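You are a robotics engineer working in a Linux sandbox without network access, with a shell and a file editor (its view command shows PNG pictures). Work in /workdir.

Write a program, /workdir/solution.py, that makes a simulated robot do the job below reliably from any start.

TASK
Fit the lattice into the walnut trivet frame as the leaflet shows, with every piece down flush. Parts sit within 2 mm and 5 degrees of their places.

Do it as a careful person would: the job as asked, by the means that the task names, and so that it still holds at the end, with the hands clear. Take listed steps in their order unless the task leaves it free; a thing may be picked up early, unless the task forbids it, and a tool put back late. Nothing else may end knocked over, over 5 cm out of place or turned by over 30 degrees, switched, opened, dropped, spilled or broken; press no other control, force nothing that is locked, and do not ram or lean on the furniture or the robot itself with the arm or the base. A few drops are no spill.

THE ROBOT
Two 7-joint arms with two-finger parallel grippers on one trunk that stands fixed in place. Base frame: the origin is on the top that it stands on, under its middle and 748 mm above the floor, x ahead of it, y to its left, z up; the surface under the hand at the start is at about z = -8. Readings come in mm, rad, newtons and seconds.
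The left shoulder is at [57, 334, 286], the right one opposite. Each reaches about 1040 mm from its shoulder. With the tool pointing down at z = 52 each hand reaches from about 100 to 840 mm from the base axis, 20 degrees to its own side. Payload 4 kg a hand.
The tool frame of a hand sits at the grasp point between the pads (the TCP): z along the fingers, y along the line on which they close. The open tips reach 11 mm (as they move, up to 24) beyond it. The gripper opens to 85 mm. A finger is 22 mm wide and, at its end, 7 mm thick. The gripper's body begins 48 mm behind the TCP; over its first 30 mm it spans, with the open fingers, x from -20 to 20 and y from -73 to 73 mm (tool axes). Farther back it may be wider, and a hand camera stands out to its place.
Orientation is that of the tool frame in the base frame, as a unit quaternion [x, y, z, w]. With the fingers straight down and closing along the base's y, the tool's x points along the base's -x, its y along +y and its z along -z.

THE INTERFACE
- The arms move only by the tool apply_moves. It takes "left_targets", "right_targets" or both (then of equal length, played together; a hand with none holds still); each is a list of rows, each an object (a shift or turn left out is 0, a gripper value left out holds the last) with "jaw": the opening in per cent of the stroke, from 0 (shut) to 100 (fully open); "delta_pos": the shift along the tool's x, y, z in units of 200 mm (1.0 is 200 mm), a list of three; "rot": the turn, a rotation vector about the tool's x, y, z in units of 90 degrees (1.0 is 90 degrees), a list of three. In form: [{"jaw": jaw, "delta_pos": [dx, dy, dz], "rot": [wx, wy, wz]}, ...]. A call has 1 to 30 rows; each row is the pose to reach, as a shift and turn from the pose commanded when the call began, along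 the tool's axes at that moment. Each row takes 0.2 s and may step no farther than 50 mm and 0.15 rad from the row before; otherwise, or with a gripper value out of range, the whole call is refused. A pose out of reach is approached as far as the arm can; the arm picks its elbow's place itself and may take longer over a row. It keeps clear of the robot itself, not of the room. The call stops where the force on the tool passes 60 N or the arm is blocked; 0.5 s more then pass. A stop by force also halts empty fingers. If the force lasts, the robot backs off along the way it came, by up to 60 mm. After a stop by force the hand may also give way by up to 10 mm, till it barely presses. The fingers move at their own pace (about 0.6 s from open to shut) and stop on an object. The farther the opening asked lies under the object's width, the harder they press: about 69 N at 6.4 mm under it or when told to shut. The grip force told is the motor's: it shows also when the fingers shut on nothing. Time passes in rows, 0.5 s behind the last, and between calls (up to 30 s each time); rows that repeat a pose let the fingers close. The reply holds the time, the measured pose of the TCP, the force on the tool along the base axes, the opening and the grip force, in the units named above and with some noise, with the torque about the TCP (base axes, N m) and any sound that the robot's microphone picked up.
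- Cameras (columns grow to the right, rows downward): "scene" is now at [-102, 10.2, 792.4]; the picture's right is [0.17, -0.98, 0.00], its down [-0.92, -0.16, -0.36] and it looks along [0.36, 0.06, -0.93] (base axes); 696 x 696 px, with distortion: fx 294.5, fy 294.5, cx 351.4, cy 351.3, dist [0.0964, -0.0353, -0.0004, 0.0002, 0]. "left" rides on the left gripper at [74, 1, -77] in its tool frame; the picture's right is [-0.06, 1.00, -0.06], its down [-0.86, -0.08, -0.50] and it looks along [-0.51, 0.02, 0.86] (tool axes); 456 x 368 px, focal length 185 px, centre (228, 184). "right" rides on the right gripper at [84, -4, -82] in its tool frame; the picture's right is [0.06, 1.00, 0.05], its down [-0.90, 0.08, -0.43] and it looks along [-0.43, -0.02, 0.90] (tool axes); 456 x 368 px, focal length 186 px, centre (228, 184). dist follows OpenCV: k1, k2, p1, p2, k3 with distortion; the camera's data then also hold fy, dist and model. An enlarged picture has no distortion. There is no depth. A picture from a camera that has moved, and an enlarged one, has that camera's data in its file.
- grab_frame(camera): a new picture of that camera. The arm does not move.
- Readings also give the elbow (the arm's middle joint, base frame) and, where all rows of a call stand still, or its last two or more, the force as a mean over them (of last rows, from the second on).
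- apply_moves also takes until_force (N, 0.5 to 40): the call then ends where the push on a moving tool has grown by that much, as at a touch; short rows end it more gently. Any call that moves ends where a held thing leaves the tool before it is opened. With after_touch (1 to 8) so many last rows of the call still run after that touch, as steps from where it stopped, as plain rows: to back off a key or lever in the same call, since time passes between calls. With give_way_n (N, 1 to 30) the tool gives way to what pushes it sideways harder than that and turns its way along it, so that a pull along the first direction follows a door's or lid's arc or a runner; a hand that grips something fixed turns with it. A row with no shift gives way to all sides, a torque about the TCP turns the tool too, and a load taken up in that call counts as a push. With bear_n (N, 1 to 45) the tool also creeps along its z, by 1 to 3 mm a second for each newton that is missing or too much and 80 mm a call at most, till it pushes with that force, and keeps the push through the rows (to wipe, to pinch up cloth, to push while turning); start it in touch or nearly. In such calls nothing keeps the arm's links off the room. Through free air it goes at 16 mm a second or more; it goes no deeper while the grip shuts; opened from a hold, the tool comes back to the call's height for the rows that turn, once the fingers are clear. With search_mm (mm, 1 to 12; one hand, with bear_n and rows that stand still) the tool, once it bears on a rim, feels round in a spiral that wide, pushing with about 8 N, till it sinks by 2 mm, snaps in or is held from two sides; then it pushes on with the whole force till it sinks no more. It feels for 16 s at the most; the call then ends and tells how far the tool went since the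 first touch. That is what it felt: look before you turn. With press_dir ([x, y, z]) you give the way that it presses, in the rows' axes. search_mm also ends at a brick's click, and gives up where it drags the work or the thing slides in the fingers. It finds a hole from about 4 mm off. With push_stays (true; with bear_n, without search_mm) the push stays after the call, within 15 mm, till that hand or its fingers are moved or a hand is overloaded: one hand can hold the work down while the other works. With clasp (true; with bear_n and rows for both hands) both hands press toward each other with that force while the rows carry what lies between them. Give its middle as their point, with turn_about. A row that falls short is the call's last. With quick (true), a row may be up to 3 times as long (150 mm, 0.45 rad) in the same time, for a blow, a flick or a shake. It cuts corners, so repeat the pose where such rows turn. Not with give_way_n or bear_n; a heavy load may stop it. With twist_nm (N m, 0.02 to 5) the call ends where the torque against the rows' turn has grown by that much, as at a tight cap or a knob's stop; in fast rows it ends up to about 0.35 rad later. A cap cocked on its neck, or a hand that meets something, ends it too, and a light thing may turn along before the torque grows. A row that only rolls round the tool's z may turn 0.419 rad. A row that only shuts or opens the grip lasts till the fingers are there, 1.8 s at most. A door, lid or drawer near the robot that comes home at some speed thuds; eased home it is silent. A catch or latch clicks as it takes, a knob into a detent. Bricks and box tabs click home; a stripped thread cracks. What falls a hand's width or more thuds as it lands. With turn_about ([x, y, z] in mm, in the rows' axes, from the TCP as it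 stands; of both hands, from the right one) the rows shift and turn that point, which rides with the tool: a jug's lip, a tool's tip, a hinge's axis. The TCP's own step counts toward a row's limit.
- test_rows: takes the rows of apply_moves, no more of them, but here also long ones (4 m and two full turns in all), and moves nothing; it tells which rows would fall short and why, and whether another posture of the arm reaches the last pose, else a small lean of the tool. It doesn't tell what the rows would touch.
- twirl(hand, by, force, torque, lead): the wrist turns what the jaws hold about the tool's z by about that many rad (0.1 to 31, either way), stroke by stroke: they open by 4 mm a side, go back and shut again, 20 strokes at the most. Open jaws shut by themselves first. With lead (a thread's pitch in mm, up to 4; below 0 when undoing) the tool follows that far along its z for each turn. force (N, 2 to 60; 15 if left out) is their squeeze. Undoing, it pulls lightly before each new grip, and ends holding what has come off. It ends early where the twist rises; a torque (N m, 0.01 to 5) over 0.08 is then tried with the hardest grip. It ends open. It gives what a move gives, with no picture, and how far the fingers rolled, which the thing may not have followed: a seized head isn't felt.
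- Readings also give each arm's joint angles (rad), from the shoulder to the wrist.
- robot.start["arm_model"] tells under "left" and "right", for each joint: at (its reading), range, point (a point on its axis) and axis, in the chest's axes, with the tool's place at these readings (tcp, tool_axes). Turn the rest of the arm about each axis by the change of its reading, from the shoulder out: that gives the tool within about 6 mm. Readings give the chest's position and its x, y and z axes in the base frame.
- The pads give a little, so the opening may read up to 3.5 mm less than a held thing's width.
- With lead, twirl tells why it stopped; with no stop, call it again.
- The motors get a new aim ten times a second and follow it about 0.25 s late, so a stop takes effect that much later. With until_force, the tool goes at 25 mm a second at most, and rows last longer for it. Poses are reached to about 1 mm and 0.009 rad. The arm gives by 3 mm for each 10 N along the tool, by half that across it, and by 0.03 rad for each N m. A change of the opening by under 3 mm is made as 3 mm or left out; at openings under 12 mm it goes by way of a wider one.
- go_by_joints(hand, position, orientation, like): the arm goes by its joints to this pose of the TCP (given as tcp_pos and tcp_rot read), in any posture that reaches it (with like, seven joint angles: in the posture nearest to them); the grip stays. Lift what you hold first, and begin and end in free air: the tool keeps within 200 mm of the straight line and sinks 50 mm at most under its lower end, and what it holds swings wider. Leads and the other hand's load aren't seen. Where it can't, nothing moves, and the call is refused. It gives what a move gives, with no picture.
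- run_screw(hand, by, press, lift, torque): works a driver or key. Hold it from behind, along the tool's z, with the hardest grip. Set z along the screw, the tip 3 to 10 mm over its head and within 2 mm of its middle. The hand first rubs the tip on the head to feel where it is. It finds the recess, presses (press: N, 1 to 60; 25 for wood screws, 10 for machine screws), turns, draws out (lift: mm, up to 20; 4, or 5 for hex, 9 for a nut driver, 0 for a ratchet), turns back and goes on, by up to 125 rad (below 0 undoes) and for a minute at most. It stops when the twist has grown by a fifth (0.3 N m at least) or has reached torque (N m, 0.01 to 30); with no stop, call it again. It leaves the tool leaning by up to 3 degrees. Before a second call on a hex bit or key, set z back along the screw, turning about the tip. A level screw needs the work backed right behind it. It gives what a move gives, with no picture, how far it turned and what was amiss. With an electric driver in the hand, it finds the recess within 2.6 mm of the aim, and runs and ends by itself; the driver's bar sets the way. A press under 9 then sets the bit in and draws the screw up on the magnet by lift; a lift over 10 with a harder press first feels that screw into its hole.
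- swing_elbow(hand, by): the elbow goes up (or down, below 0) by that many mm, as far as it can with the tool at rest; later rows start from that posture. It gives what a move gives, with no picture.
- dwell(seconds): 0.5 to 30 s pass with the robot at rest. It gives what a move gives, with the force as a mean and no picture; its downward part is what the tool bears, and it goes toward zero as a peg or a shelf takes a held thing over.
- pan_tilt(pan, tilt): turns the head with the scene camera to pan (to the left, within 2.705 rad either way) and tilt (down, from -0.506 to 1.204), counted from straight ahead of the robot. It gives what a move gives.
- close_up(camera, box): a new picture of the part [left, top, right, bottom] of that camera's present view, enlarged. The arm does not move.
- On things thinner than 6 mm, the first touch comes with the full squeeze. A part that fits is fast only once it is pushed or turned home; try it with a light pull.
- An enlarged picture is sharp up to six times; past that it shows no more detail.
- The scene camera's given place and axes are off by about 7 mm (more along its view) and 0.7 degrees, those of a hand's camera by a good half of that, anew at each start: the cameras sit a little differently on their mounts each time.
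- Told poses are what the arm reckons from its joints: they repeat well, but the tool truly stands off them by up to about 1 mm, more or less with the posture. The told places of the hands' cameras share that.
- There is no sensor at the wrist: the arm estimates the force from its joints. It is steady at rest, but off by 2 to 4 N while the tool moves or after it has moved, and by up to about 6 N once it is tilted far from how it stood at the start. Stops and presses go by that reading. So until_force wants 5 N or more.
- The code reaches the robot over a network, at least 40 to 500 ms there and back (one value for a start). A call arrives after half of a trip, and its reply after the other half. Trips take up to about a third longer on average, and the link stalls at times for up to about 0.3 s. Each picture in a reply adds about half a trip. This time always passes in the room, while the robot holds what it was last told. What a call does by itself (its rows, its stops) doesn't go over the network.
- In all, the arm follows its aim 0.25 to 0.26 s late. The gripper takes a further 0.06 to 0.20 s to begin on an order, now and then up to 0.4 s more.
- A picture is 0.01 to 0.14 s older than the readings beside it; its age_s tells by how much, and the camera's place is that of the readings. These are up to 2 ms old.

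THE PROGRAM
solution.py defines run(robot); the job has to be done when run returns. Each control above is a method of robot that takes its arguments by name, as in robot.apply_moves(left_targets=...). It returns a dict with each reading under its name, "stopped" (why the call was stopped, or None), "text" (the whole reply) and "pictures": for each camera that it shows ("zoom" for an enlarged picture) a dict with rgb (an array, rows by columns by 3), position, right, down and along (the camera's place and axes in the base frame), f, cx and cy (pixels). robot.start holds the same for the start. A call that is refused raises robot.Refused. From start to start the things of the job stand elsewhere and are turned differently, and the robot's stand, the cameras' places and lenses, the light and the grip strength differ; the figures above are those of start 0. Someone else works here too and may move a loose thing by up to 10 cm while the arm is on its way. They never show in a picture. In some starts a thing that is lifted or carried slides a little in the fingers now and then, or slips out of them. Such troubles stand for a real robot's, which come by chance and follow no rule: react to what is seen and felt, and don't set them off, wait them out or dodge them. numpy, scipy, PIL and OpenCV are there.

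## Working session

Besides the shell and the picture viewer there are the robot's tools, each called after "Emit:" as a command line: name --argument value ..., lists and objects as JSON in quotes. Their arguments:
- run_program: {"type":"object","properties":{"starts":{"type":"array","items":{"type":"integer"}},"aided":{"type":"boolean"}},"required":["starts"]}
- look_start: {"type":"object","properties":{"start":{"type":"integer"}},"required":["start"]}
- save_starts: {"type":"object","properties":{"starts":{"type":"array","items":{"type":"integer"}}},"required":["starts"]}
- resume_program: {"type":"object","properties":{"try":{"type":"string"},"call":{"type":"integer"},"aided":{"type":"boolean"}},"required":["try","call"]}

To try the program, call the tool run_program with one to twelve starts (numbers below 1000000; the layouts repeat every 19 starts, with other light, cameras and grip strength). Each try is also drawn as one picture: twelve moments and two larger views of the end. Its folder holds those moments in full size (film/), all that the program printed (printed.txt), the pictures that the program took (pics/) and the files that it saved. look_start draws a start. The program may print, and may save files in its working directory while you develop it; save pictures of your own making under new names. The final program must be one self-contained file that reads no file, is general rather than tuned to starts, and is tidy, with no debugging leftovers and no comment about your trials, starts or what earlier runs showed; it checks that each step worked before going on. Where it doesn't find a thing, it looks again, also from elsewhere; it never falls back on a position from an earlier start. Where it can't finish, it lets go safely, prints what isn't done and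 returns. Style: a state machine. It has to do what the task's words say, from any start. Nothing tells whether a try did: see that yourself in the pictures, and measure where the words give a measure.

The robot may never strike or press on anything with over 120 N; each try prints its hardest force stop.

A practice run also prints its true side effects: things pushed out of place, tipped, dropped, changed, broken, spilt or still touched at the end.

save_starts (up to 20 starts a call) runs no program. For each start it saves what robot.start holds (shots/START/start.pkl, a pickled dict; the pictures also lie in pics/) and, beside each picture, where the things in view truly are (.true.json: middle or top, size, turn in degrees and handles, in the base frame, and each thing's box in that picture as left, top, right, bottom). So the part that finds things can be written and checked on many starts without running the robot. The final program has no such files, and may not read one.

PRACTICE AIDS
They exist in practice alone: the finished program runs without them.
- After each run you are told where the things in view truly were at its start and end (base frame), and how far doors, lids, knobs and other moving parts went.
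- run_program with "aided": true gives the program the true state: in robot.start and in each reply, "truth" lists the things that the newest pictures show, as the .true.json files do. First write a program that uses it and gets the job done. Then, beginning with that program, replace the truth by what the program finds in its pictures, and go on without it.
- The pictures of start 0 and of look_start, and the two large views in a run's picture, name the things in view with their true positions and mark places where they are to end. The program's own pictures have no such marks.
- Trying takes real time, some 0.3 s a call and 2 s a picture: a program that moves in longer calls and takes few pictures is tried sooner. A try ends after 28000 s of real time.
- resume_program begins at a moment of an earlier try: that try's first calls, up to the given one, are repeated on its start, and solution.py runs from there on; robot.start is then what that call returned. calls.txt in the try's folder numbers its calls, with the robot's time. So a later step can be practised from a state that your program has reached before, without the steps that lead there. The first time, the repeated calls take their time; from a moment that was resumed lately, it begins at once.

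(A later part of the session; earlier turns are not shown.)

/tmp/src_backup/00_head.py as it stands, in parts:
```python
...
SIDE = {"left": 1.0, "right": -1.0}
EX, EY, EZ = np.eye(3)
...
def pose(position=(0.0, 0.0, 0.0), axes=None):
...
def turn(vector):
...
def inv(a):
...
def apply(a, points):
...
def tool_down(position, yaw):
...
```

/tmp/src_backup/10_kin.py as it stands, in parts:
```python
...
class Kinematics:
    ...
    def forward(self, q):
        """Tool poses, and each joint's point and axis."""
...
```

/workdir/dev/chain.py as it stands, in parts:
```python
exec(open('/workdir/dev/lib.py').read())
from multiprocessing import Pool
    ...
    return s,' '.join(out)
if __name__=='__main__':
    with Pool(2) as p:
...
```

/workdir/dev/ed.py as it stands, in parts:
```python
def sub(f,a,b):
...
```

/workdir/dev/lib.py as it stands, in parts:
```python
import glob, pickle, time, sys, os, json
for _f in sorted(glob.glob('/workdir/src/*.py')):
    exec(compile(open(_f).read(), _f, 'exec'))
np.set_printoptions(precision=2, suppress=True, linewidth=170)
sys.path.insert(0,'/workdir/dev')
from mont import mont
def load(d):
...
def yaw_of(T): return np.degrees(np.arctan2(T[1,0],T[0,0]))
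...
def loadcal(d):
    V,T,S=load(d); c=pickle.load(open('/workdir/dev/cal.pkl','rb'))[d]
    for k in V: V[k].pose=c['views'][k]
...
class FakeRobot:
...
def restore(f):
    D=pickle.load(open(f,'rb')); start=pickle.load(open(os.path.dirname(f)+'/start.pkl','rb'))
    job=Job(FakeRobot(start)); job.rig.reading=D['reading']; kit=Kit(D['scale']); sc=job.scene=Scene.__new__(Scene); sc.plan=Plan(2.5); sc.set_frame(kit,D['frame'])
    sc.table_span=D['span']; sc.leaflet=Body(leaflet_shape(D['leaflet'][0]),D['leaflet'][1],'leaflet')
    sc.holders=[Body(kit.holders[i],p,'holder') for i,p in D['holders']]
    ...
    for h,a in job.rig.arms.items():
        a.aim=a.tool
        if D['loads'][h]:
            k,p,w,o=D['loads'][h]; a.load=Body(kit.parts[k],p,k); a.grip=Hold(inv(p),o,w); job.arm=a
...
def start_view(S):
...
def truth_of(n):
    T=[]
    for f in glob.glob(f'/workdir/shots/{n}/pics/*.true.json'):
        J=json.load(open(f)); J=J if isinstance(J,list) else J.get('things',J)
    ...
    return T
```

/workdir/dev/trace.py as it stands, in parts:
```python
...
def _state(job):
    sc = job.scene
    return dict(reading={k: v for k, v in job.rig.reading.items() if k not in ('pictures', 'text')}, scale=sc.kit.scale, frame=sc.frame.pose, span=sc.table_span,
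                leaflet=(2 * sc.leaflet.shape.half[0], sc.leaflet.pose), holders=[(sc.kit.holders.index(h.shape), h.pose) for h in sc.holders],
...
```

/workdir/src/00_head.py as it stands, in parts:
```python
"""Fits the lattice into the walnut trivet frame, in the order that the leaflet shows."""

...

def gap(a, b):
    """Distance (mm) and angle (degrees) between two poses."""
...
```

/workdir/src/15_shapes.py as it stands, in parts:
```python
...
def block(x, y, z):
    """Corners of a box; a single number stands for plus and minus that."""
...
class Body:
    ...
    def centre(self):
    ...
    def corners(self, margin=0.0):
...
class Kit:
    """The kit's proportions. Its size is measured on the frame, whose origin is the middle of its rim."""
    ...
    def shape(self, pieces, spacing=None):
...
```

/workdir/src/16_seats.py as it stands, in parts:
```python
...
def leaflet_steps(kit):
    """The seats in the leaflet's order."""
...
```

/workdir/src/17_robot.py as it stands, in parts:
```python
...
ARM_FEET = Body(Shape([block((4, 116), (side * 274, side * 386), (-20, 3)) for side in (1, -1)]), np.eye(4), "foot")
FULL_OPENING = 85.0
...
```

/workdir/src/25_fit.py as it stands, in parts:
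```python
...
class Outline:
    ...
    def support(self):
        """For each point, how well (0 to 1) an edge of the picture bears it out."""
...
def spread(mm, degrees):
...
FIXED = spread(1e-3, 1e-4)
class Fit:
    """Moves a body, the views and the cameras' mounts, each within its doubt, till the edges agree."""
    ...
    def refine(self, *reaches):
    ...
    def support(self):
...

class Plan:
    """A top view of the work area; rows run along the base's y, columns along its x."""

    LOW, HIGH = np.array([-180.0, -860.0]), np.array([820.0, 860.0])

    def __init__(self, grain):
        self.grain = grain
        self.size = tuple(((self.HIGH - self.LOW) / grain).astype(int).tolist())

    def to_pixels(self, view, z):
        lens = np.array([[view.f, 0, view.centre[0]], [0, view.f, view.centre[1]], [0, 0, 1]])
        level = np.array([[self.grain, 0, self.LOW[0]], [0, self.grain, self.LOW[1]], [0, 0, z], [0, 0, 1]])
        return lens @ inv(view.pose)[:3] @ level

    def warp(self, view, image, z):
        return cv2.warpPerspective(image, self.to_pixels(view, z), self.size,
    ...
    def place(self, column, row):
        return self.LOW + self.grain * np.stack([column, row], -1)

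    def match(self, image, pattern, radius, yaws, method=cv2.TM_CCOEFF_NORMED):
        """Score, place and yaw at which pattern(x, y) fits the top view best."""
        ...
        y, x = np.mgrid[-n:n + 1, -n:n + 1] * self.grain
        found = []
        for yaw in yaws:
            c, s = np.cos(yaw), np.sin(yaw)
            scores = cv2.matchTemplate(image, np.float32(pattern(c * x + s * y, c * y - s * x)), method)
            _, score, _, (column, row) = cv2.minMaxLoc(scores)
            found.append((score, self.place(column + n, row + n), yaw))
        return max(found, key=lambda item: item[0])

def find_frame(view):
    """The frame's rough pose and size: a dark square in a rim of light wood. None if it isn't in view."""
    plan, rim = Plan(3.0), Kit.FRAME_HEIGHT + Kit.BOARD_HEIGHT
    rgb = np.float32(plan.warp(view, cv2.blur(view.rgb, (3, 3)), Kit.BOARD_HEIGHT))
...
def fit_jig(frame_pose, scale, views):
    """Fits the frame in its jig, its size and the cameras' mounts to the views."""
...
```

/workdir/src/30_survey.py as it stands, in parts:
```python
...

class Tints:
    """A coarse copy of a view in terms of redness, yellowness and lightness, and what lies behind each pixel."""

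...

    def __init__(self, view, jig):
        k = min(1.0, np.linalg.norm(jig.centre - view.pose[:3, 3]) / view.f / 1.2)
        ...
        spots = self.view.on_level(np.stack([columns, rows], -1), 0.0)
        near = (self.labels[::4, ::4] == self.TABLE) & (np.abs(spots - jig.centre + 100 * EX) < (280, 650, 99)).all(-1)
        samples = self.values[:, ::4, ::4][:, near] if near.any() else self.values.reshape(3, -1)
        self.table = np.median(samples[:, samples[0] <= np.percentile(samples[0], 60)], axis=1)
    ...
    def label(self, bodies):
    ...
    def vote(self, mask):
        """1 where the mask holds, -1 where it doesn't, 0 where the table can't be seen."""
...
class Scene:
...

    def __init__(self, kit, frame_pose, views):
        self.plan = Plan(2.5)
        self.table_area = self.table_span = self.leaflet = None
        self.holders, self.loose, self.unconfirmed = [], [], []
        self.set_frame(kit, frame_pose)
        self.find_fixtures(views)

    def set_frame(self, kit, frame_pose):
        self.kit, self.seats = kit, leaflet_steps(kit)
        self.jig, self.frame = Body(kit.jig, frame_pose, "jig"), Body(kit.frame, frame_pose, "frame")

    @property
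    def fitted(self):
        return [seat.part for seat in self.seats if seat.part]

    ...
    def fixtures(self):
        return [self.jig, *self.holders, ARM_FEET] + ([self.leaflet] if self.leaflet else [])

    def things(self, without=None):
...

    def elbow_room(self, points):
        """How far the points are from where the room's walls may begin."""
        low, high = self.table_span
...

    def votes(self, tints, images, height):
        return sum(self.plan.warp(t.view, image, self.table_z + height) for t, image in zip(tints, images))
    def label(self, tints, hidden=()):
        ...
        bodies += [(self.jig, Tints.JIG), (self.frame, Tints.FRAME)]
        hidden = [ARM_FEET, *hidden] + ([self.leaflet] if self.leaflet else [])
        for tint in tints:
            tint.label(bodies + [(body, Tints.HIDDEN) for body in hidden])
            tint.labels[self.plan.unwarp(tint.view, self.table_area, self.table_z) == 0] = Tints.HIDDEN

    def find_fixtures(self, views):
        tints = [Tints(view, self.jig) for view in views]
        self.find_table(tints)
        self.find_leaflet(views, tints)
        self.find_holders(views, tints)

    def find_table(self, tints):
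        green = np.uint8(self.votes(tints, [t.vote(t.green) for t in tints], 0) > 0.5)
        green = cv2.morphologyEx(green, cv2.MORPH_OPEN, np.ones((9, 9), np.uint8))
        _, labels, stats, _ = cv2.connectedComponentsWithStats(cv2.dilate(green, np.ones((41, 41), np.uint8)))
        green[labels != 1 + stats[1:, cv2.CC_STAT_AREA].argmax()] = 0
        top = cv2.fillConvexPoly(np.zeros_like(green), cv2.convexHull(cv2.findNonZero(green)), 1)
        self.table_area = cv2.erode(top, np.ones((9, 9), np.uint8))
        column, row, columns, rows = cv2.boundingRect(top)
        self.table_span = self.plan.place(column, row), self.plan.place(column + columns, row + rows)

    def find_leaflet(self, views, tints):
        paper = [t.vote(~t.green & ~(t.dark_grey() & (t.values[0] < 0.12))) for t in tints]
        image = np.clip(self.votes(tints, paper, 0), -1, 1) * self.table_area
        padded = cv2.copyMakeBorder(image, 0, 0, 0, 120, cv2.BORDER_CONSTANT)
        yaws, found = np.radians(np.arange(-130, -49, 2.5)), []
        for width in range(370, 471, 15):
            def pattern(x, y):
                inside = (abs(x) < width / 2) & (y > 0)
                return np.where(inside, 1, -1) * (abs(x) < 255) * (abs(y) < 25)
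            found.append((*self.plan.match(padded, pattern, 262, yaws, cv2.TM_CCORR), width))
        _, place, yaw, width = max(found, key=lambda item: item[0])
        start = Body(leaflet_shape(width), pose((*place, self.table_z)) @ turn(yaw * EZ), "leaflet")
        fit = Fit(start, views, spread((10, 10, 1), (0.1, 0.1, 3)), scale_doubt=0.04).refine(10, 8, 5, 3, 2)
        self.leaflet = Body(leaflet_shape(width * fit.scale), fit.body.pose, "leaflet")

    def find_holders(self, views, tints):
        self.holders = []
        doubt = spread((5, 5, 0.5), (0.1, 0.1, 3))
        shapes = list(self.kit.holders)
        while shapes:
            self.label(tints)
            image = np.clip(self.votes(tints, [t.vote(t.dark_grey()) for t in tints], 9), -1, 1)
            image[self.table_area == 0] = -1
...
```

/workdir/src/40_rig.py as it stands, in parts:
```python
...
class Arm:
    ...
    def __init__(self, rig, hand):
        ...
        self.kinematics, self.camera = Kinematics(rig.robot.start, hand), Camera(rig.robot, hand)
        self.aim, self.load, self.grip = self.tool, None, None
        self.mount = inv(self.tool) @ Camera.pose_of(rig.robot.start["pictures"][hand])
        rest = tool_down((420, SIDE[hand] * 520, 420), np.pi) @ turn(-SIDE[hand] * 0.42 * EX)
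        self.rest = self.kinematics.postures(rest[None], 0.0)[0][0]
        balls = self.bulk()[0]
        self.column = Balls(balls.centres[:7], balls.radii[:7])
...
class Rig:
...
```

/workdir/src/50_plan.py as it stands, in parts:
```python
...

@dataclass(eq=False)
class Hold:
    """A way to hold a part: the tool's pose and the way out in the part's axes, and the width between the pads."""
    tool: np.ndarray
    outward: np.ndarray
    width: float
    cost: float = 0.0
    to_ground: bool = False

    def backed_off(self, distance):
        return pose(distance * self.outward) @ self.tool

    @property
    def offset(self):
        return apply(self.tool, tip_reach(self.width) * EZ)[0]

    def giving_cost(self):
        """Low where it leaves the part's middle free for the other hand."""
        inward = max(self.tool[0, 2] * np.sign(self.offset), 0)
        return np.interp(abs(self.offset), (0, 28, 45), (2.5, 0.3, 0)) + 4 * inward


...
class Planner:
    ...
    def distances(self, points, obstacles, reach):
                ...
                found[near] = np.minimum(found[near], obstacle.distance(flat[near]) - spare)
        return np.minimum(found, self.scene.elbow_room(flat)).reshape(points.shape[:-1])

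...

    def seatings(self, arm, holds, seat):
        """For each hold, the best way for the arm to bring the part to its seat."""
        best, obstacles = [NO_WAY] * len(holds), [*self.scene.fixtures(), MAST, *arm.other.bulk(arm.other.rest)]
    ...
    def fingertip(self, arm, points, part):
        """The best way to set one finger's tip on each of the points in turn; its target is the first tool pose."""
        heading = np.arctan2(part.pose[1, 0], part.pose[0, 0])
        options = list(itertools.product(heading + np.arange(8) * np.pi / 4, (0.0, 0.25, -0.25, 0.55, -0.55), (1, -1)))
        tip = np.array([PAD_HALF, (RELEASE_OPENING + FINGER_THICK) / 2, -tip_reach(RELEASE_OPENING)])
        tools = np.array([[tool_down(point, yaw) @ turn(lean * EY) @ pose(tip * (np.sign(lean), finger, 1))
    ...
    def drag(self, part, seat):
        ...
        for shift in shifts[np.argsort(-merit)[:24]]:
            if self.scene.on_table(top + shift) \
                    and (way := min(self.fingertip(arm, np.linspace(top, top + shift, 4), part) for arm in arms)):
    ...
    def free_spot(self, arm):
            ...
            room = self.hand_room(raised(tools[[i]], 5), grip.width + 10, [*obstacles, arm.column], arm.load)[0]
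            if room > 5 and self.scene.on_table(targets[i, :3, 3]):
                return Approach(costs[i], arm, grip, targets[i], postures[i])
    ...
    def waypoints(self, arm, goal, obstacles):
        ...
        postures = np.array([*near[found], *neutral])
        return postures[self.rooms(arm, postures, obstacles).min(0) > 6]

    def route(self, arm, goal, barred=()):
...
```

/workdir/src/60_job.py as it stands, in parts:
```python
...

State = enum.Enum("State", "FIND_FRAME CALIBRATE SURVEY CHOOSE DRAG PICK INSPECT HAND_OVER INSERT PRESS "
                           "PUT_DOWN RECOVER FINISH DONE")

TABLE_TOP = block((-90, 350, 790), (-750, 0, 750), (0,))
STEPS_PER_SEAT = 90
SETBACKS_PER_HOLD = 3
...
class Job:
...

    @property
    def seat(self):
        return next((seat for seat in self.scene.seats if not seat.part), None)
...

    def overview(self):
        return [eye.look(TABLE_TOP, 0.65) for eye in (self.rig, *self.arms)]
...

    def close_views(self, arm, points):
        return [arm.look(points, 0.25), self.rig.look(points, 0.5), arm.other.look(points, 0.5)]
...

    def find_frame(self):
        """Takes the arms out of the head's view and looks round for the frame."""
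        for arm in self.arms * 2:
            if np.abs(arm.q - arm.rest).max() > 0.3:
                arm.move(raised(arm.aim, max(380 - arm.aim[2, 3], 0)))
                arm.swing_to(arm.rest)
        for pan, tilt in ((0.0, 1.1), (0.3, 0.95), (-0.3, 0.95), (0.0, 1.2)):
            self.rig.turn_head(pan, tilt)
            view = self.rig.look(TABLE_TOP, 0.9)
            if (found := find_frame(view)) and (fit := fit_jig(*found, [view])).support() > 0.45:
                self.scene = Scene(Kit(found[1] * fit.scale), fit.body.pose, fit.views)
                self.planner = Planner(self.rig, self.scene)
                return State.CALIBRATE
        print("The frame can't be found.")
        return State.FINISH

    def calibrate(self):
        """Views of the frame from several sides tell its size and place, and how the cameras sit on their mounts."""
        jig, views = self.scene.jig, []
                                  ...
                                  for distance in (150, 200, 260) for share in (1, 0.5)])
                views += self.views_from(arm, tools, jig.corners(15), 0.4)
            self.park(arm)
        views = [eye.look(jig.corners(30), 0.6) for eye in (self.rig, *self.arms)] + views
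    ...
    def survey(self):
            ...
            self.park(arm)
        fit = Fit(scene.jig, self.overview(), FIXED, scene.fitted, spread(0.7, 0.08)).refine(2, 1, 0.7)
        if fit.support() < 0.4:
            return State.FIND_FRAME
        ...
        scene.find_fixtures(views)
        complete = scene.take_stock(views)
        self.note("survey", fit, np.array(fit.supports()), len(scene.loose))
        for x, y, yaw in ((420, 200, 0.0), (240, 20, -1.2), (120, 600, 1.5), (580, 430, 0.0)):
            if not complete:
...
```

View /tmp/m.png

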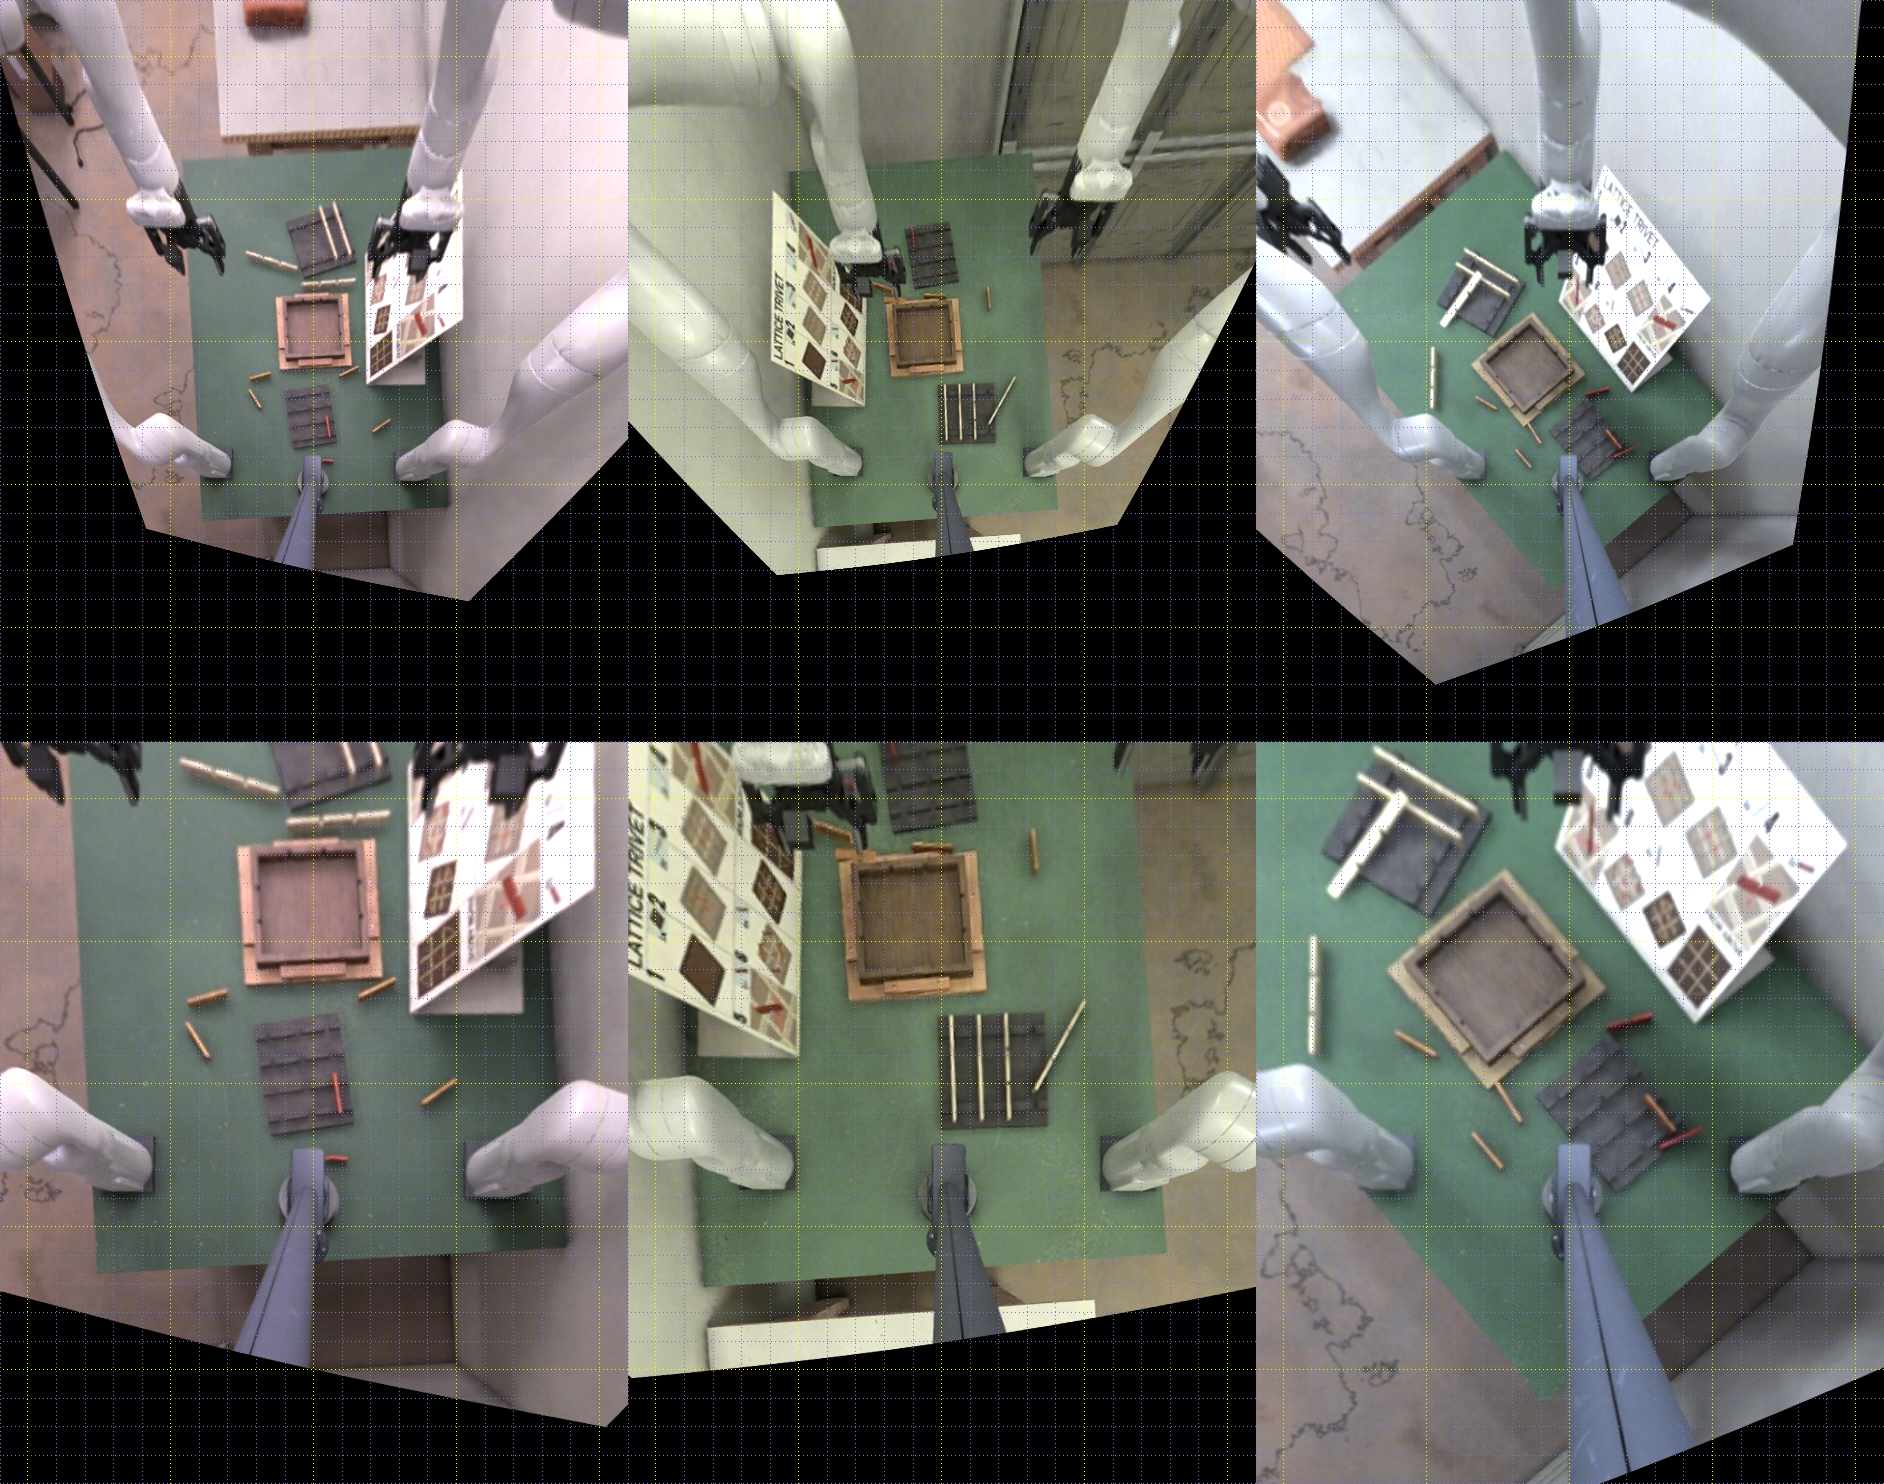

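```bash
cd /workdir && cat > /tmp/e.py <<'E'
import sys,re; sys.path.insert(0,'/workdir/dev')
from ed import sub
def cut(f,a,b,new):
    s=open('/workdir/src/'+f).read(); i=s.index(a); j=s.index(b,i); sub(f,s[i:j],new)
# ---- Plan
cut('25_fit.py','class Plan:','    def warp(self','''class Plan:
    """A top view of the area that holds the given points; rows run along the base's y, columns along its x."""

    def __init__(self, points, grain):
        self.grain, self.low = grain, points[:, :2].min(0)
        self.size = tuple((np.ptp(points[:, :2], axis=0) / grain).astype(int).tolist())

    def to_pixels(self, view, z):
        lens = np.array([[view.f, 0, view.centre[0]], [0, view.f, view.centre[1]], [0, 0, 1]])
        level = np.array([[self.grain, 0, self.low[0]], [0, self.grain, self.low[1]], [0, 0, z], [0, 0, 1]])
        return lens @ inv(view.pose)[:3] @ level

''')
sub('25_fit.py','return self.LOW + self.grain','return self.low + self.grain')
sub('25_fit.py','''        found = []
        for yaw in yaws:
''','''        image, found = np.pad(image, n, "edge"), []
        for yaw in yaws:
''')
sub('25_fit.py','self.place(column + n, row + n)','self.place(column, row)')
sub('25_fit.py','''def find_frame(view):''','''WITHIN_REACH = block((0, 450, 900), (-700, 0, 700), (0,))
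SURROUNDINGS = block((-500, 400, 1350), (-1050, 0, 1050), (0,))


def find_frame(view):''')
sub('25_fit.py','Plan(3.0)','Plan(WITHIN_REACH, 3.0)')
# ---- Table, Tints
sub('30_survey.py','''class Tints:
''','''@dataclass(eq=False)
class Table:
    """The table's top. Its y axis points to the long side at which the leaflet stands, before a wall."""
    pose: np.ndarray
    half: np.ndarray

    def spots(self, along, across):
        return apply(self.pose, block(along, across, (0,)) * (*self.half, 1))

    def holds(self, points, margin=110.0):
        return (np.abs(apply(inv(self.pose), points)[..., :2]) < self.half - margin).all(-1)

    def elbow_room(self, points):
        """How far the points are from where the room's walls and furniture may begin."""
        x, y, _ = apply(inv(self.pose), points).T
        wall = max(self.half[1], apply(inv(self.pose), ARM_FEET.corners(20))[:, 1].max())
        return np.min([self.half[0] + 200 - np.abs(x), wall - y, self.half[1] + 350 + y], axis=0)


class Tints:
''')
sub('30_survey.py','def __init__(self, view, jig):','def __init__(self, view, jig, table):')
sub('30_survey.py','''        near = (self.labels[::4, ::4] == self.TABLE) & (np.abs(spots - jig.centre + 100 * EX) < (280, 650, 99)).all(-1)
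''','''        near = (self.labels[::4, ::4] == self.TABLE) & table.holds(spots, 50)
''')
cut('30_survey.py','    def __init__(self, kit, frame_pose, views):','    @property\n    def fitted','''    def __init__(self, kit, frame_pose, views):
        self.plan = self.table_area = self.leaflet = None
        self.holders, self.loose, self.unconfirmed = [], [], []
        self.table = Table(pose(0.6 * frame_pose[:3, 3]), np.array([400.0, 400.0]))
        self.set_frame(kit, frame_pose)
        self.find_fixtures(views)
        quarters = [frame_pose @ turn(k * np.pi / 2 * EZ) for k in range(4)]
        self.set_frame(kit, min(quarters, key=lambda option: gap(option, self.leaflet.pose)[1]))

    def set_frame(self, kit, frame_pose):
        self.kit, self.seats = kit, leaflet_steps(kit)
        self.jig, self.frame = Body(kit.jig, frame_pose, "jig"), Body(kit.frame, frame_pose, "frame")

''')
sub('30_survey.py','''        return [self.jig, *self.holders, ARM_FEET] + ([self.leaflet] if self.leaflet else [])
''','''        return [self.jig, *self.holders, ARM_FEET, self.leaflet]
''')
cut('30_survey.py','    def elbow_room(self, points):\n        """How far the points are from where the room\'s walls may','    def votes(','')
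sub('30_survey.py','''        hidden = [ARM_FEET, *hidden] + ([self.leaflet] if self.leaflet else [])
        for tint in tints:
            tint.label(bodies + [(body, Tints.HIDDEN) for body in hidden])
''','''        for tint in tints:
            tint.label(bodies + [(body, Tints.HIDDEN) for body in (ARM_FEET, self.leaflet, *hidden)])
''')
cut('30_survey.py','    def find_fixtures(self','    def find_holders(self','''    def find_fixtures(self, views):
        tints = [Tints(view, self.jig, self.table) for view in views]
        self.find_table(tints)
        self.find_leaflet(views, tints)
        self.find_holders(views, tints)

    def find_table(self, tints):
        """Lays a rectangle round the green top."""
        self.plan = Plan(SURROUNDINGS, 2.5)
        green = np.uint8(self.votes(tints, [t.vote(t.green) for t in tints], 0) > 0.5)
        green = cv2.morphologyEx(green, cv2.MORPH_OPEN, np.ones((9, 9), np.uint8))
        _, labels, stats, _ = cv2.connectedComponentsWithStats(cv2.dilate(green, np.ones((41, 41), np.uint8)))
        green[labels != 1 + stats[1:, cv2.CC_STAT_AREA].argmax()] = 0
        middle, size, degrees = cv2.minAreaRect(cv2.findNonZero(green))
        yaw, half = np.radians(degrees + 90 * (size[0] < size[1])), self.plan.grain * np.sort(size)[::-1] / 2
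        self.table = Table(pose((*self.plan.place(*middle), self.table_z)) @ turn(yaw * EZ), half)
        self.plan = Plan(self.table.spots(1, 1), 2.5)
        self.table_area = np.uint8(self.table.holds(self.plan.cells(self.table_z), 10))

    def find_leaflet(self, views, tints):
        """Finds the side of the table that shows the most paper, and there the leaflet's lower edge."""
        paper = [t.vote(~t.green & ~(t.dark_grey() & (t.values[0] < 0.12))) for t in tints]
        image = np.clip(self.votes(tints, paper, 0), -1, 1) * self.table_area
        broad = cv2.erode(np.uint8(image > 0.5), np.ones((21, 21), np.uint8)) > 0
        if apply(inv(self.table.pose), self.plan.cells(self.table_z)[broad])[:, 1].sum() < 0:
            self.table.pose = self.table.pose @ turn(np.pi * EZ)
        yaws, found = heading(self.table.pose) + np.radians(np.arange(-35, 36, 2.5)), []
        for width in range(370, 471, 15):
            def pattern(x, y):
                inside = (abs(x) < width / 2) & (y > 0)
                return np.where(inside, 1, -1) * (abs(x) < 255) * (abs(y) < 25)
            found.append((*self.plan.match(image, pattern, 262, yaws, cv2.TM_CCORR), width))
        _, place, yaw, width = max(found, key=lambda item: item[0])
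        start = Body(leaflet_shape(width), pose((*place, self.table_z)) @ turn(yaw * EZ), "leaflet")
        fit = Fit(start, views, spread((10, 10, 1), (0.1, 0.1, 3)), scale_doubt=0.04).refine(10, 8, 5, 3, 2)
        self.leaflet = Body(leaflet_shape(width * fit.scale), fit.body.pose, "leaflet")

''')
sub('30_survey.py','''        tints = [Tints(view, self.jig) for view in views]
''','''        tints = [Tints(view, self.jig, self.table) for view in views]
''')
sub('25_fit.py','''    def match(self, image''','''    def cells(self, z):
        rows, columns = np.indices(self.size[::-1])
        return np.dstack([self.place(columns, rows), np.full(rows.shape, z)])

    def match(self, image''')
sub('00_head.py','''def gap(a, b):''','''def heading(a):
    return np.arctan2(a[1, 0], a[0, 0])


def gap(a, b):''')
# ---- planner
sub('50_plan.py','self.scene.elbow_room(flat)','self.scene.table.elbow_room(flat)')
sub('50_plan.py','self.scene.on_table(top + shift)','self.scene.table.holds(top + shift)')
sub('50_plan.py','self.scene.on_table(targets[i, :3, 3])','self.scene.table.holds(targets[i, :3, 3])')
sub('50_plan.py','''        heading = np.arctan2(part.pose[1, 0], part.pose[0, 0])
        options = list(itertools.product(heading + np.arange(8) * np.pi / 4, (0.0, 0.25, -0.25, 0.55, -0.55), (1, -1)))
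''','''        yaws = heading(part.pose) + np.arange(8) * np.pi / 4
        options = list(itertools.product(yaws, (0.0, 0.25, -0.25, 0.55, -0.55), (1, -1)))
''')
sub('50_plan.py','''    def seatings(self, arm, holds, seat):
''','''    def clear_posture(self, arm, tools, costs):
        """The posture for the best of the tool poses that leave the hand room all round; None if there is none."""
        obstacles = self.obstacles(arm)
        effort, postures = self.reach(arm, tools, tools, obstacles)
        effort[self.hand_room(tools, FULL_OPENING, [*obstacles, arm.column]) < 18] = np.inf
        return postures[np.argmin(costs + effort)] if np.isfinite(effort).any() else None

    def viewpoint(self, arm, eye, target):
        """A posture in which the hand's camera looks past the fingers at the target, from near the eye."""
        steps, tools, costs = np.arange(-300, 301, 60), [], []
        for shift, yaw in itertools.product(block(steps, steps, (0,)), np.radians(range(-120, 181, 60))):
            axes = (tool_down(eye, np.pi + yaw) @ arm.mount)[:3, :3]
            tilt = Rotation.align_vectors([target - eye - shift], [axes @ (0, -0.2, 1)])[0]
            tools.append(pose(eye + shift, tilt.as_matrix() @ axes) @ inv(arm.mount))
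            costs.append(np.linalg.norm(shift) / 100 + 0.5 * abs(yaw) + tilt.magnitude())
        tools = np.array(tools)
        wall = self.scene.table.elbow_room(tools[:, :3, 3] - 200 * tools[:, :3, 2])
        return self.clear_posture(arm, tools, costs + 0.05 * np.maximum(130 - wall, 0))

    def lookout(self, arm):
        """A posture out of the way, from which the hand's camera overlooks the arm's side of the table."""
        spots = self.scene.table.spots(np.linspace(-0.9, 0.9, 19), np.linspace(-0.9, 0.9, 13))
        own = (SIDE[arm.hand] * spots[:, 1] > 0) & (np.linalg.norm(spots, axis=1) < 1000)
        return self.viewpoint(arm, np.array([490.0, SIDE[arm.hand] * 550, 490]), spots[own].mean(0))

    def seatings(self, arm, holds, seat):
''')
sub('50_plan.py','''        return postures[self.rooms(arm, postures, obstacles).min(0) > 6]
''','''        over_table = self.scene.table.holds(kinematics.forward(postures)[0][:, :3, 3], 60) | (arm.load is None)
        return postures[over_table & (self.rooms(arm, postures, obstacles).min(0) > 6)]
''')
# ---- rig
sub('40_rig.py','''        self.aim, self.load, self.grip = self.tool, None, None
''','''        self.aim, self.rest, self.load, self.grip = self.tool, self.q, None, None
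''')
cut('40_rig.py','        rest = tool_down((420','        balls = self.bulk','')
# ---- job
sub('60_job.py','TABLE_TOP = block((-90, 350, 790), (-750, 0, 750), (0,))\n','')
cut('60_job.py','    def overview(self):','    def close_views(','''    def views_from(self, arm, q, points, grain):
        """A view of the points from the posture, if there is a posture and a way to it."""
        if q is None or not self.planner.route(arm, q):
            return []
        self.travel(arm, q)
        return [arm.look(points, grain)]

''')
cut('60_job.py','    def find_frame(self):','        print("The frame can','''    def find_frame(self):
        """Lifts the hands out of the head's view and looks round for the frame, the table and the leaflet."""
        for arm in self.arms:
            arm.move(raised(arm.aim, max(440 - arm.aim[2, 3], 0)))
        for pan, tilt in ((0.0, 1.1), (0.3, 0.95), (-0.3, 0.95), (0.0, 1.2)):
            self.rig.turn_head(pan, tilt)
            view = self.rig.look(SURROUNDINGS, 1.1)
            if (found := find_frame(view)) and (fit := fit_jig(*found, [view])).support() > 0.45:
                self.scene = Scene(Kit(found[1] * fit.scale), fit.body.pose, fit.views)
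                self.planner = Planner(self.rig, self.scene)
                self.note("first", fit, fit.support(), self.scene.table.pose, self.scene.table.half, self.scene.leaflet.pose)
                return State.STAND_BACK
''')
sub('60_job.py','''    def calibrate(self):
''','''    def stand_back(self):
        """Gives each arm a place to wait that suits this room."""
        for arm in self.arms:
            lookout = self.planner.lookout(arm)
            arm.rest = arm.q if lookout is None else lookout
            self.note("rest", None, arm.rest, arm.kinematics.forward(arm.rest)[0][0])
        for arm in sorted(self.arms, key=lambda arm: not self.planner.route(arm, arm.rest)):
            self.park(arm)
        return State.CALIBRATE

    def calibrate(self):
''')
sub('60_job.py','''"FIND_FRAME CALIBRATE SURVEY CHOOSE DRAG PICK INSPECT HAND_OVER INSERT PRESS "
                           "PUT_DOWN''','''"FIND_FRAME STAND_BACK CALIBRATE SURVEY CHOOSE DRAG PICK INSPECT HAND_OVER INSERT "
                           "PRESS PUT_DOWN''')
sub('60_job.py','''                views += self.views_from(arm, tools, jig.corners(15), 0.4)
''','''                q = self.planner.clear_posture(arm, tools, np.arange(len(tools)))
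                views += self.views_from(arm, q, jig.corners(15), 0.4)
''')
sub('60_job.py','''        fit = Fit(scene.jig, self.overview(), FIXED, scene.fitted, spread(0.7, 0.08)).refine(2, 1, 0.7)
''','''        views = [eye.look(scene.table.spots((-1.05, 0, 1.05), (-1.05, 0, 1.05)), 0.65) for eye in (self.rig, *self.arms)]
        fit = Fit(scene.jig, views, FIXED, scene.fitted, spread(0.7, 0.08)).refine(2, 1, 0.7)
''')
cut('60_job.py','        for x, y, yaw in ((420, 200','                complete = scene.take_stock','''        spots = [scene.jig.centre, 170 * EX, *sorted(scene.table.spots((-0.62, 0, 0.62), 0.5), key=np.linalg.norm)]
        for pair in np.reshape(spots, (-1, 2, 3)):
            if not complete:
                for spot in pair:
                    arm = self.rig.arms["left" if spot[1] > 0 else "right"]
                    q = self.planner.viewpoint(arm, spot + 400 * EZ, spot)
                    views = views + self.views_from(arm, q, spot + block(320, 320, (0,)), 0.6)
                    self.park(arm)
''')
sub('60_job.py','''        views = [eye.look(scene.table.spots((-1.05, 0, 1.05), (-1.05, 0, 1.05)), 0.65) for eye in (self.rig, *self.arms)]
''','''        whole = scene.table.spots((-1.05, 0, 1.05), (-1.05, 0, 1.05))
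        views = [eye.look(whole, 0.65) for eye in (self.rig, *self.arms)]
''')
for f,a,b in (('trace.py','span=sc.table_span,','table=(sc.table.pose, sc.table.half), rest={h: a.rest for h, a in job.rig.arms.items()},'),
              ('lib.py',"sc.plan=Plan(2.5); ",""),
              ('lib.py',"sc.table_span=D['span'];","sc.unconfirmed=[]; sc.table=Table(*D['table']) if 'table' in D else Table(pose((*np.mean(D['span'],0),0))@turn(-np.pi/2*EZ),np.array([625.,430])); sc.plan=Plan(sc.table.spots(1,1),2.5); sc.table_area=np.uint8(sc.table.holds(sc.plan.cells(0),10));"),
              ('lib.py',"        a.aim=a.tool\n","        a.aim=a.tool; a.rest=D['rest'][h] if 'rest' in D else a.q\n")):
    s=open('/workdir/dev/'+f).read(); assert a in s,a; open('/workdir/dev/'+f,'w').write(s.replace(a,b))
E
python3 /tmp/e.py; cat >> dev/ed.py <<'E'
def cut(f,a,b,new):
    s=open('/workdir/src/'+f).read(); i=s.index(a); j=s.index(b,i); sub(f,s[i:j],new)
E
nproc; python3 -c "import scipy,cv2;print(scipy.__version__,cv2.__version__)"; cat dev/chain.py
cat > dev/first.py <<'E'
exec(open('/workdir/dev/lib.py').read())
from multiprocessing import Pool
def one(n):
    cv2.setNumThreads(1)
    S=pickle.load(open(f'/workdir/shots/{n}/start.pkl','rb')); job=Job(FakeRobot(S)); v=start_view(S); v.blockers=job.rig.bulk()
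    v=replace(v,rgb=cv2.resize(v.rgb,None,fx=2,fy=2,interpolation=cv2.INTER_CUBIC),f=2*v.f,centre=(v.centre+.5)*2-.5)
    T={t['name']:t for t in truth_of(n)}; F=T['walnut trivet frame']; L=T['trivet leaflet']
    t=time.time(); found=find_frame(v)
    if not found: return f'{n} no frame',None
    sc=Scene(Kit(found[1]),found[0],[v])
    lc=apply(sc.leaflet.pose,sc.leaflet.shape.middle); w=lambda a:(a+180)%360-180
    pickle.dump((sc.table.pose,sc.table.half),open(f'/workdir/shots/{n}/table.pkl','wb'))
    return '%6d frame %s %4.0f table %s %4.0f half %s leaf %s %4.0f w %4.0f holders %d t %.0f'%(n,(sc.frame.centre-F['centre'])[:2].round(),w(yaw_of(sc.frame.pose)-F['yaw']),sc.table.pose[:2,3].round(),yaw_of(sc.table.pose),sc.table.half.round(),(lc-L['centre'])[:2].round(),w(yaw_of(sc.leaflet.pose)-L['yaw']),2*sc.leaflet.shape.half[0]-L['size'][0],len(sc.holders),time.time()-t),None
if __name__=='__main__':
    N=[int(a) for a in sys.argv[1:]] or sorted(map(int,os.listdir('/workdir/shots')),key=lambda n:(n%19,n))
    for r in Pool(4).imap(one,N): print(r[0])
E
OMP_NUM_THREADS=1 OPENBLAS_NUM_THREADS=1 python3 dev/first.py
```

```text
2
1.16.1 4.12.0
exec(open('/workdir/dev/lib.py').read())
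from multiprocessing import Pool
def put(job,arm,q,w=None):
    T=arm.kinematics.forward(q)[0][0]; r=job.rig.reading
    r[arm.hand+'_joint angles']=list(q); r[arm.hand+'_tcp_pos']=T[:3,3]; r[arm.hand+'_tcp_rot']=Rotation.from_matrix(T[:3,:3]).as_quat()
    if w is not None: r[arm.hand+'_gripper_width']=w
def one(s):
    job,D=restore(f'/workdir/runs/012_start{s}/n002_scene.pkl'); P=job.planner; out=[]; rng=np.random.default_rng(s)
    for k in (0,2,4,5,6,9):
      for arm in job.arms:
        seat=job.scene.seats[k]; shape=job.scene.kit.parts[seat.kind]
        face=int(rng.choice([1,3,1,3,0,2]))
        hs=[h for h in holds_from(shape,face) if h.cost+h.giving_cost()<1.2]; h=hs[rng.integers(len(hs))]
        log=f'{k}{arm.hand[0]}f{face}:'
        for n in range(5):
            for a in job.arms: put(job,a,a.rest,85); a.load=None
            arm.load=Body(shape,inv(h.tool),seat.kind); arm.grip=h; put(job,arm,arm.rest,h.width)
            if w:=P.seatings(arm,[h],seat)[0]:
                log+='S' if P.route(arm,w.q) else 's!'; break
            shun=[]
            for t in range(3):
                ways=P.handover(arm,seat,shun)
                if not ways: log+='N'; break
                g,tk=ways; shun.append(tk.hold)
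                if not P.route(arm,g.q): log+='g'; continue
                put(job,arm,g.q); put(job,arm.other,arm.other.rest,tk.opening)
                if not P.route(arm.other,tk.q): log+='t'; continue
                o=arm.other; put(job,o,o.kinematics.solve((tk.target@tk.hold.tool)[None],tk.q)[0][0],tk.hold.width); o.load=Body(shape,inv(tk.hold.tool),seat.kind); o.grip=tk.hold
                arm.load=None; put(job,arm,arm.kinematics.solve((g.target@h.backed_off(HOVER))[None],g.q)[0][0],h.width+10)
                log+='H' if P.route(arm,arm.rest) else 'h!'; break
            else: log+='X'; break
            if not ways: break
            arm,h=arm.other,tk.hold
        out.append(log)
    return s,' '.join(out)
if __name__=='__main__':
    with Pool(2) as p:
        for r in p.imap(one,[int(a) for a in sys.argv[1:]]): print(*r,flush=True)
     0 frame [9. 1.]   -1 table [389.  -3.]  -83 half [640. 437.] leaf [19.  3.]   -0 w    9 holders 2 t 5
    19 frame [-6. -2.]   -1 table [369.  -2.]  -84 half [618. 421.] leaf [-10. -17.]   -1 w  -31 holders 1 t 5
    38 frame [-12.  -2.]   -1 table [365.  -5.]  -83 half [625. 425.] leaf [-16.  -2.]   -0 w   -3 holders 2 t 5
  1900 frame [3. 7.]   -1 table [380.   5.]  -83 half [629. 428.] leaf [2. 8.]   -2 w   -0 holders 1 t 5
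190000 frame [-18.  13.]   -1 table [358.  13.]  -84 half [629. 430.] leaf [-14.  10.]   -1 w   -3 holders 2 t 5
     1 frame [-1.  2.]    1 table [364. -18.]  -88 half [626. 430.] leaf [3. 4.]    1 w    4 holders 2 t 4
  3801 frame [ 14. -13.]   -2 table [378. -27.]  -88 half [634. 439.] leaf [ 25. -13.]    0 w   12 holders 2 t 4
380001 frame [ 5. -7.]    1 table [372. -27.]  -88 half [636. 436.] leaf [14. -4.]    1 w    9 holders 2 t 4
     2 frame [-19.   3.]    0 table [264.  97.]  -93 half [615. 418.] leaf [-23.   3.]   -1 w   -8 holders 2 t 4
  5702 frame [-10. -15.]    0 table [274.  74.]  -93 half [620. 426.] leaf [ -7. -15.]   -0 w   -2 holders 2 t 5
570002 frame [2. 3.]    0 table [287.  93.]  -93 half [623. 426.] leaf [4. 0.]   -1 w    0 holders 2 t 4
     3 frame [-15.  -3.]    0 table [344.  61.]  -86 half [618. 420.] leaf [-16.  -0.]    1 w   -4 holders 1 t 4
    22 frame [12. -3.]    0 table [375.  57.]  -87 half [634. 433.] leaf [20. -4.]    0 w    9 holders 2 t 5
  7603 frame [-15.   0.]    0 table [341.  66.]  -87 half [628. 425.] leaf [-23.  -0.]   -0 w   -0 holders 0 t 4
     4 frame [-2. -5.]   -1 table [377. -88.]  -86 half [632. 427.] leaf [ 4. -4.]   -0 w    4 holders 1 t 5
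  9504 frame [ 1. 13.]    2 table [382. -63.]  -86 half [639. 438.] leaf [ 7. 19.]   -1 w    9 holders 2 t 5
     5 frame [-12.   5.]    0 table [369. -17.]  -90 half [634. 427.] leaf [-20. -21.]   -1 w  -47 holders 2 t 4
 11405 frame [-21.   2.]    0 table [359. -19.]  -90 half [618. 419.] leaf [-25.   0.]   -0 w  -13 holders 2 t 4
     6 frame [-22.   0.]    1 table [363. 131.]  -93 half [633. 424.] leaf [-22.   6.]    0 w   -5 holders 2 t 4
    25 frame [11.  9.]    1 table [400. 144.]  -93 half [637. 435.] leaf [15. 24.]    0 w  -10 holders 2 t 5
    44 frame [ 5. -2.]    1 table [394. 126.]  -94 half [632. 430.] leaf [7. 2.]   -0 w   -5 holders 1 t 5
 13306 frame [2. 1.]    1 table [386. 128.]  -94 half [625. 426.] leaf [4. 6.]   -0 w   -5 holders 2 t 5
     7 frame [-10.  -4.]   -2 table [283. 246.]  -86 half [630. 429.] leaf [-8. -2.]   -1 w   -6 holders 2 t 5
 15207 frame [-4. -4.]   -2 table [289. 240.]  -86 half [624. 426.] leaf [-7. -5.]    1 w   -6 holders 2 t 5
     8 frame [-6. -4.]    2 table [368.  13.]  -95 half [635. 430.] leaf [-1. -7.]   -0 w    6 holders 0 t 4
 17108 frame [ 3. -4.]    2 table [378.  12.]  -95 half [636. 433.] leaf [  9. -11.]    0 w   -1 holders 1 t 5
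     9 frame [20. -4.]    1 table [394. 144.]  -94 half [637. 439.] leaf [27. -4.]    2 w    7 holders 2 t 5
    28 frame [8. 3.]   -2 table [402. 140.] -140 half [644. 433.] leaf [ 5. -1.]   -0 w    2 holders 2 t 7
    47 frame [-4. -9.]    1 table [379. 122.] -139 half [631. 432.] leaf [ -4. -10.]    1 w   -1 holders 2 t 7
    10 frame [-23.   2.]   -0 table [489.  28.] -173 half [610. 421.] leaf [-14.   6.]    0 w   -6 holders 2 t 6
    29 frame [-14.  -7.]   -0 table [503.  14.] -174 half [610. 416.] leaf [-2.  3.]   -0 w  -18 holders 2 t 6
    48 frame [1. 5.]   -0 table [519.  30.] -174 half [624. 424.] leaf [5. 6.]   -0 w    2 holders 2 t 6
    11 frame [-5.  7.]    0 table [349.  18.]  -84 half [618. 420.] leaf [-8.  8.]    0 w   -6 holders 2 t 5
    12 frame [-20.  12.]   -1 table [288.  68.]  -89 half [622. 420.] leaf [-24.  12.]   -0 w   -7 holders 2 t 4
    13 frame [ 0. -8.]   -1 table [524.  -8.] -177 half [627. 427.] leaf [-28.   2.]   -1 w  -53 holders 2 t 5
    32 frame [-3. -2.]   -1 table [521.   0.] -176 half [626. 427.] leaf [-2. -1.]   -0 w   -2 holders 2 t 5
    51 frame [-9. 10.]    2 table [515.  10.] -176 half [626. 429.] leaf [1. 8.]    1 w    5 holders 2 t 5
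    14 frame [0. 4.]   -1 table [359. 144.]  -95 half [633. 430.] leaf [3. 2.]   -0 w    6 holders 2 t 5
    15 frame [4. 4.]    0 table [367.  -2.]  -90 half [624. 424.] leaf [6. 1.]   -1 w    1 holders 0 t 4
    16 frame [-12.   3.]    0 table [368.  23.]  -84 half [629. 427.] leaf [-5.  6.]    0 w    6 holders 2 t 5
    17 frame [10. -7.]   -1 table [503.  61.]    4 half [625. 425.] leaf [-10. -19.]   -1 w  -47 holders 2 t 5
    36 frame [-8. -1.]   -1 table [485.  71.]    5 half [622. 426.] leaf [-5. -3.]   -0 w   -6 holders 0 t 5
    55 frame [10. 11.]   -1 table [511.  85.]    4 half [642. 432.] leaf [12. 16.]   -0 w    0 holders 2 t 5
    18 frame [-1. -3.]   -1 table [343.  -2.]  -89 half [631. 434.] leaf [ 3. -4.]   -1 w    3 holders 2 t 2
```

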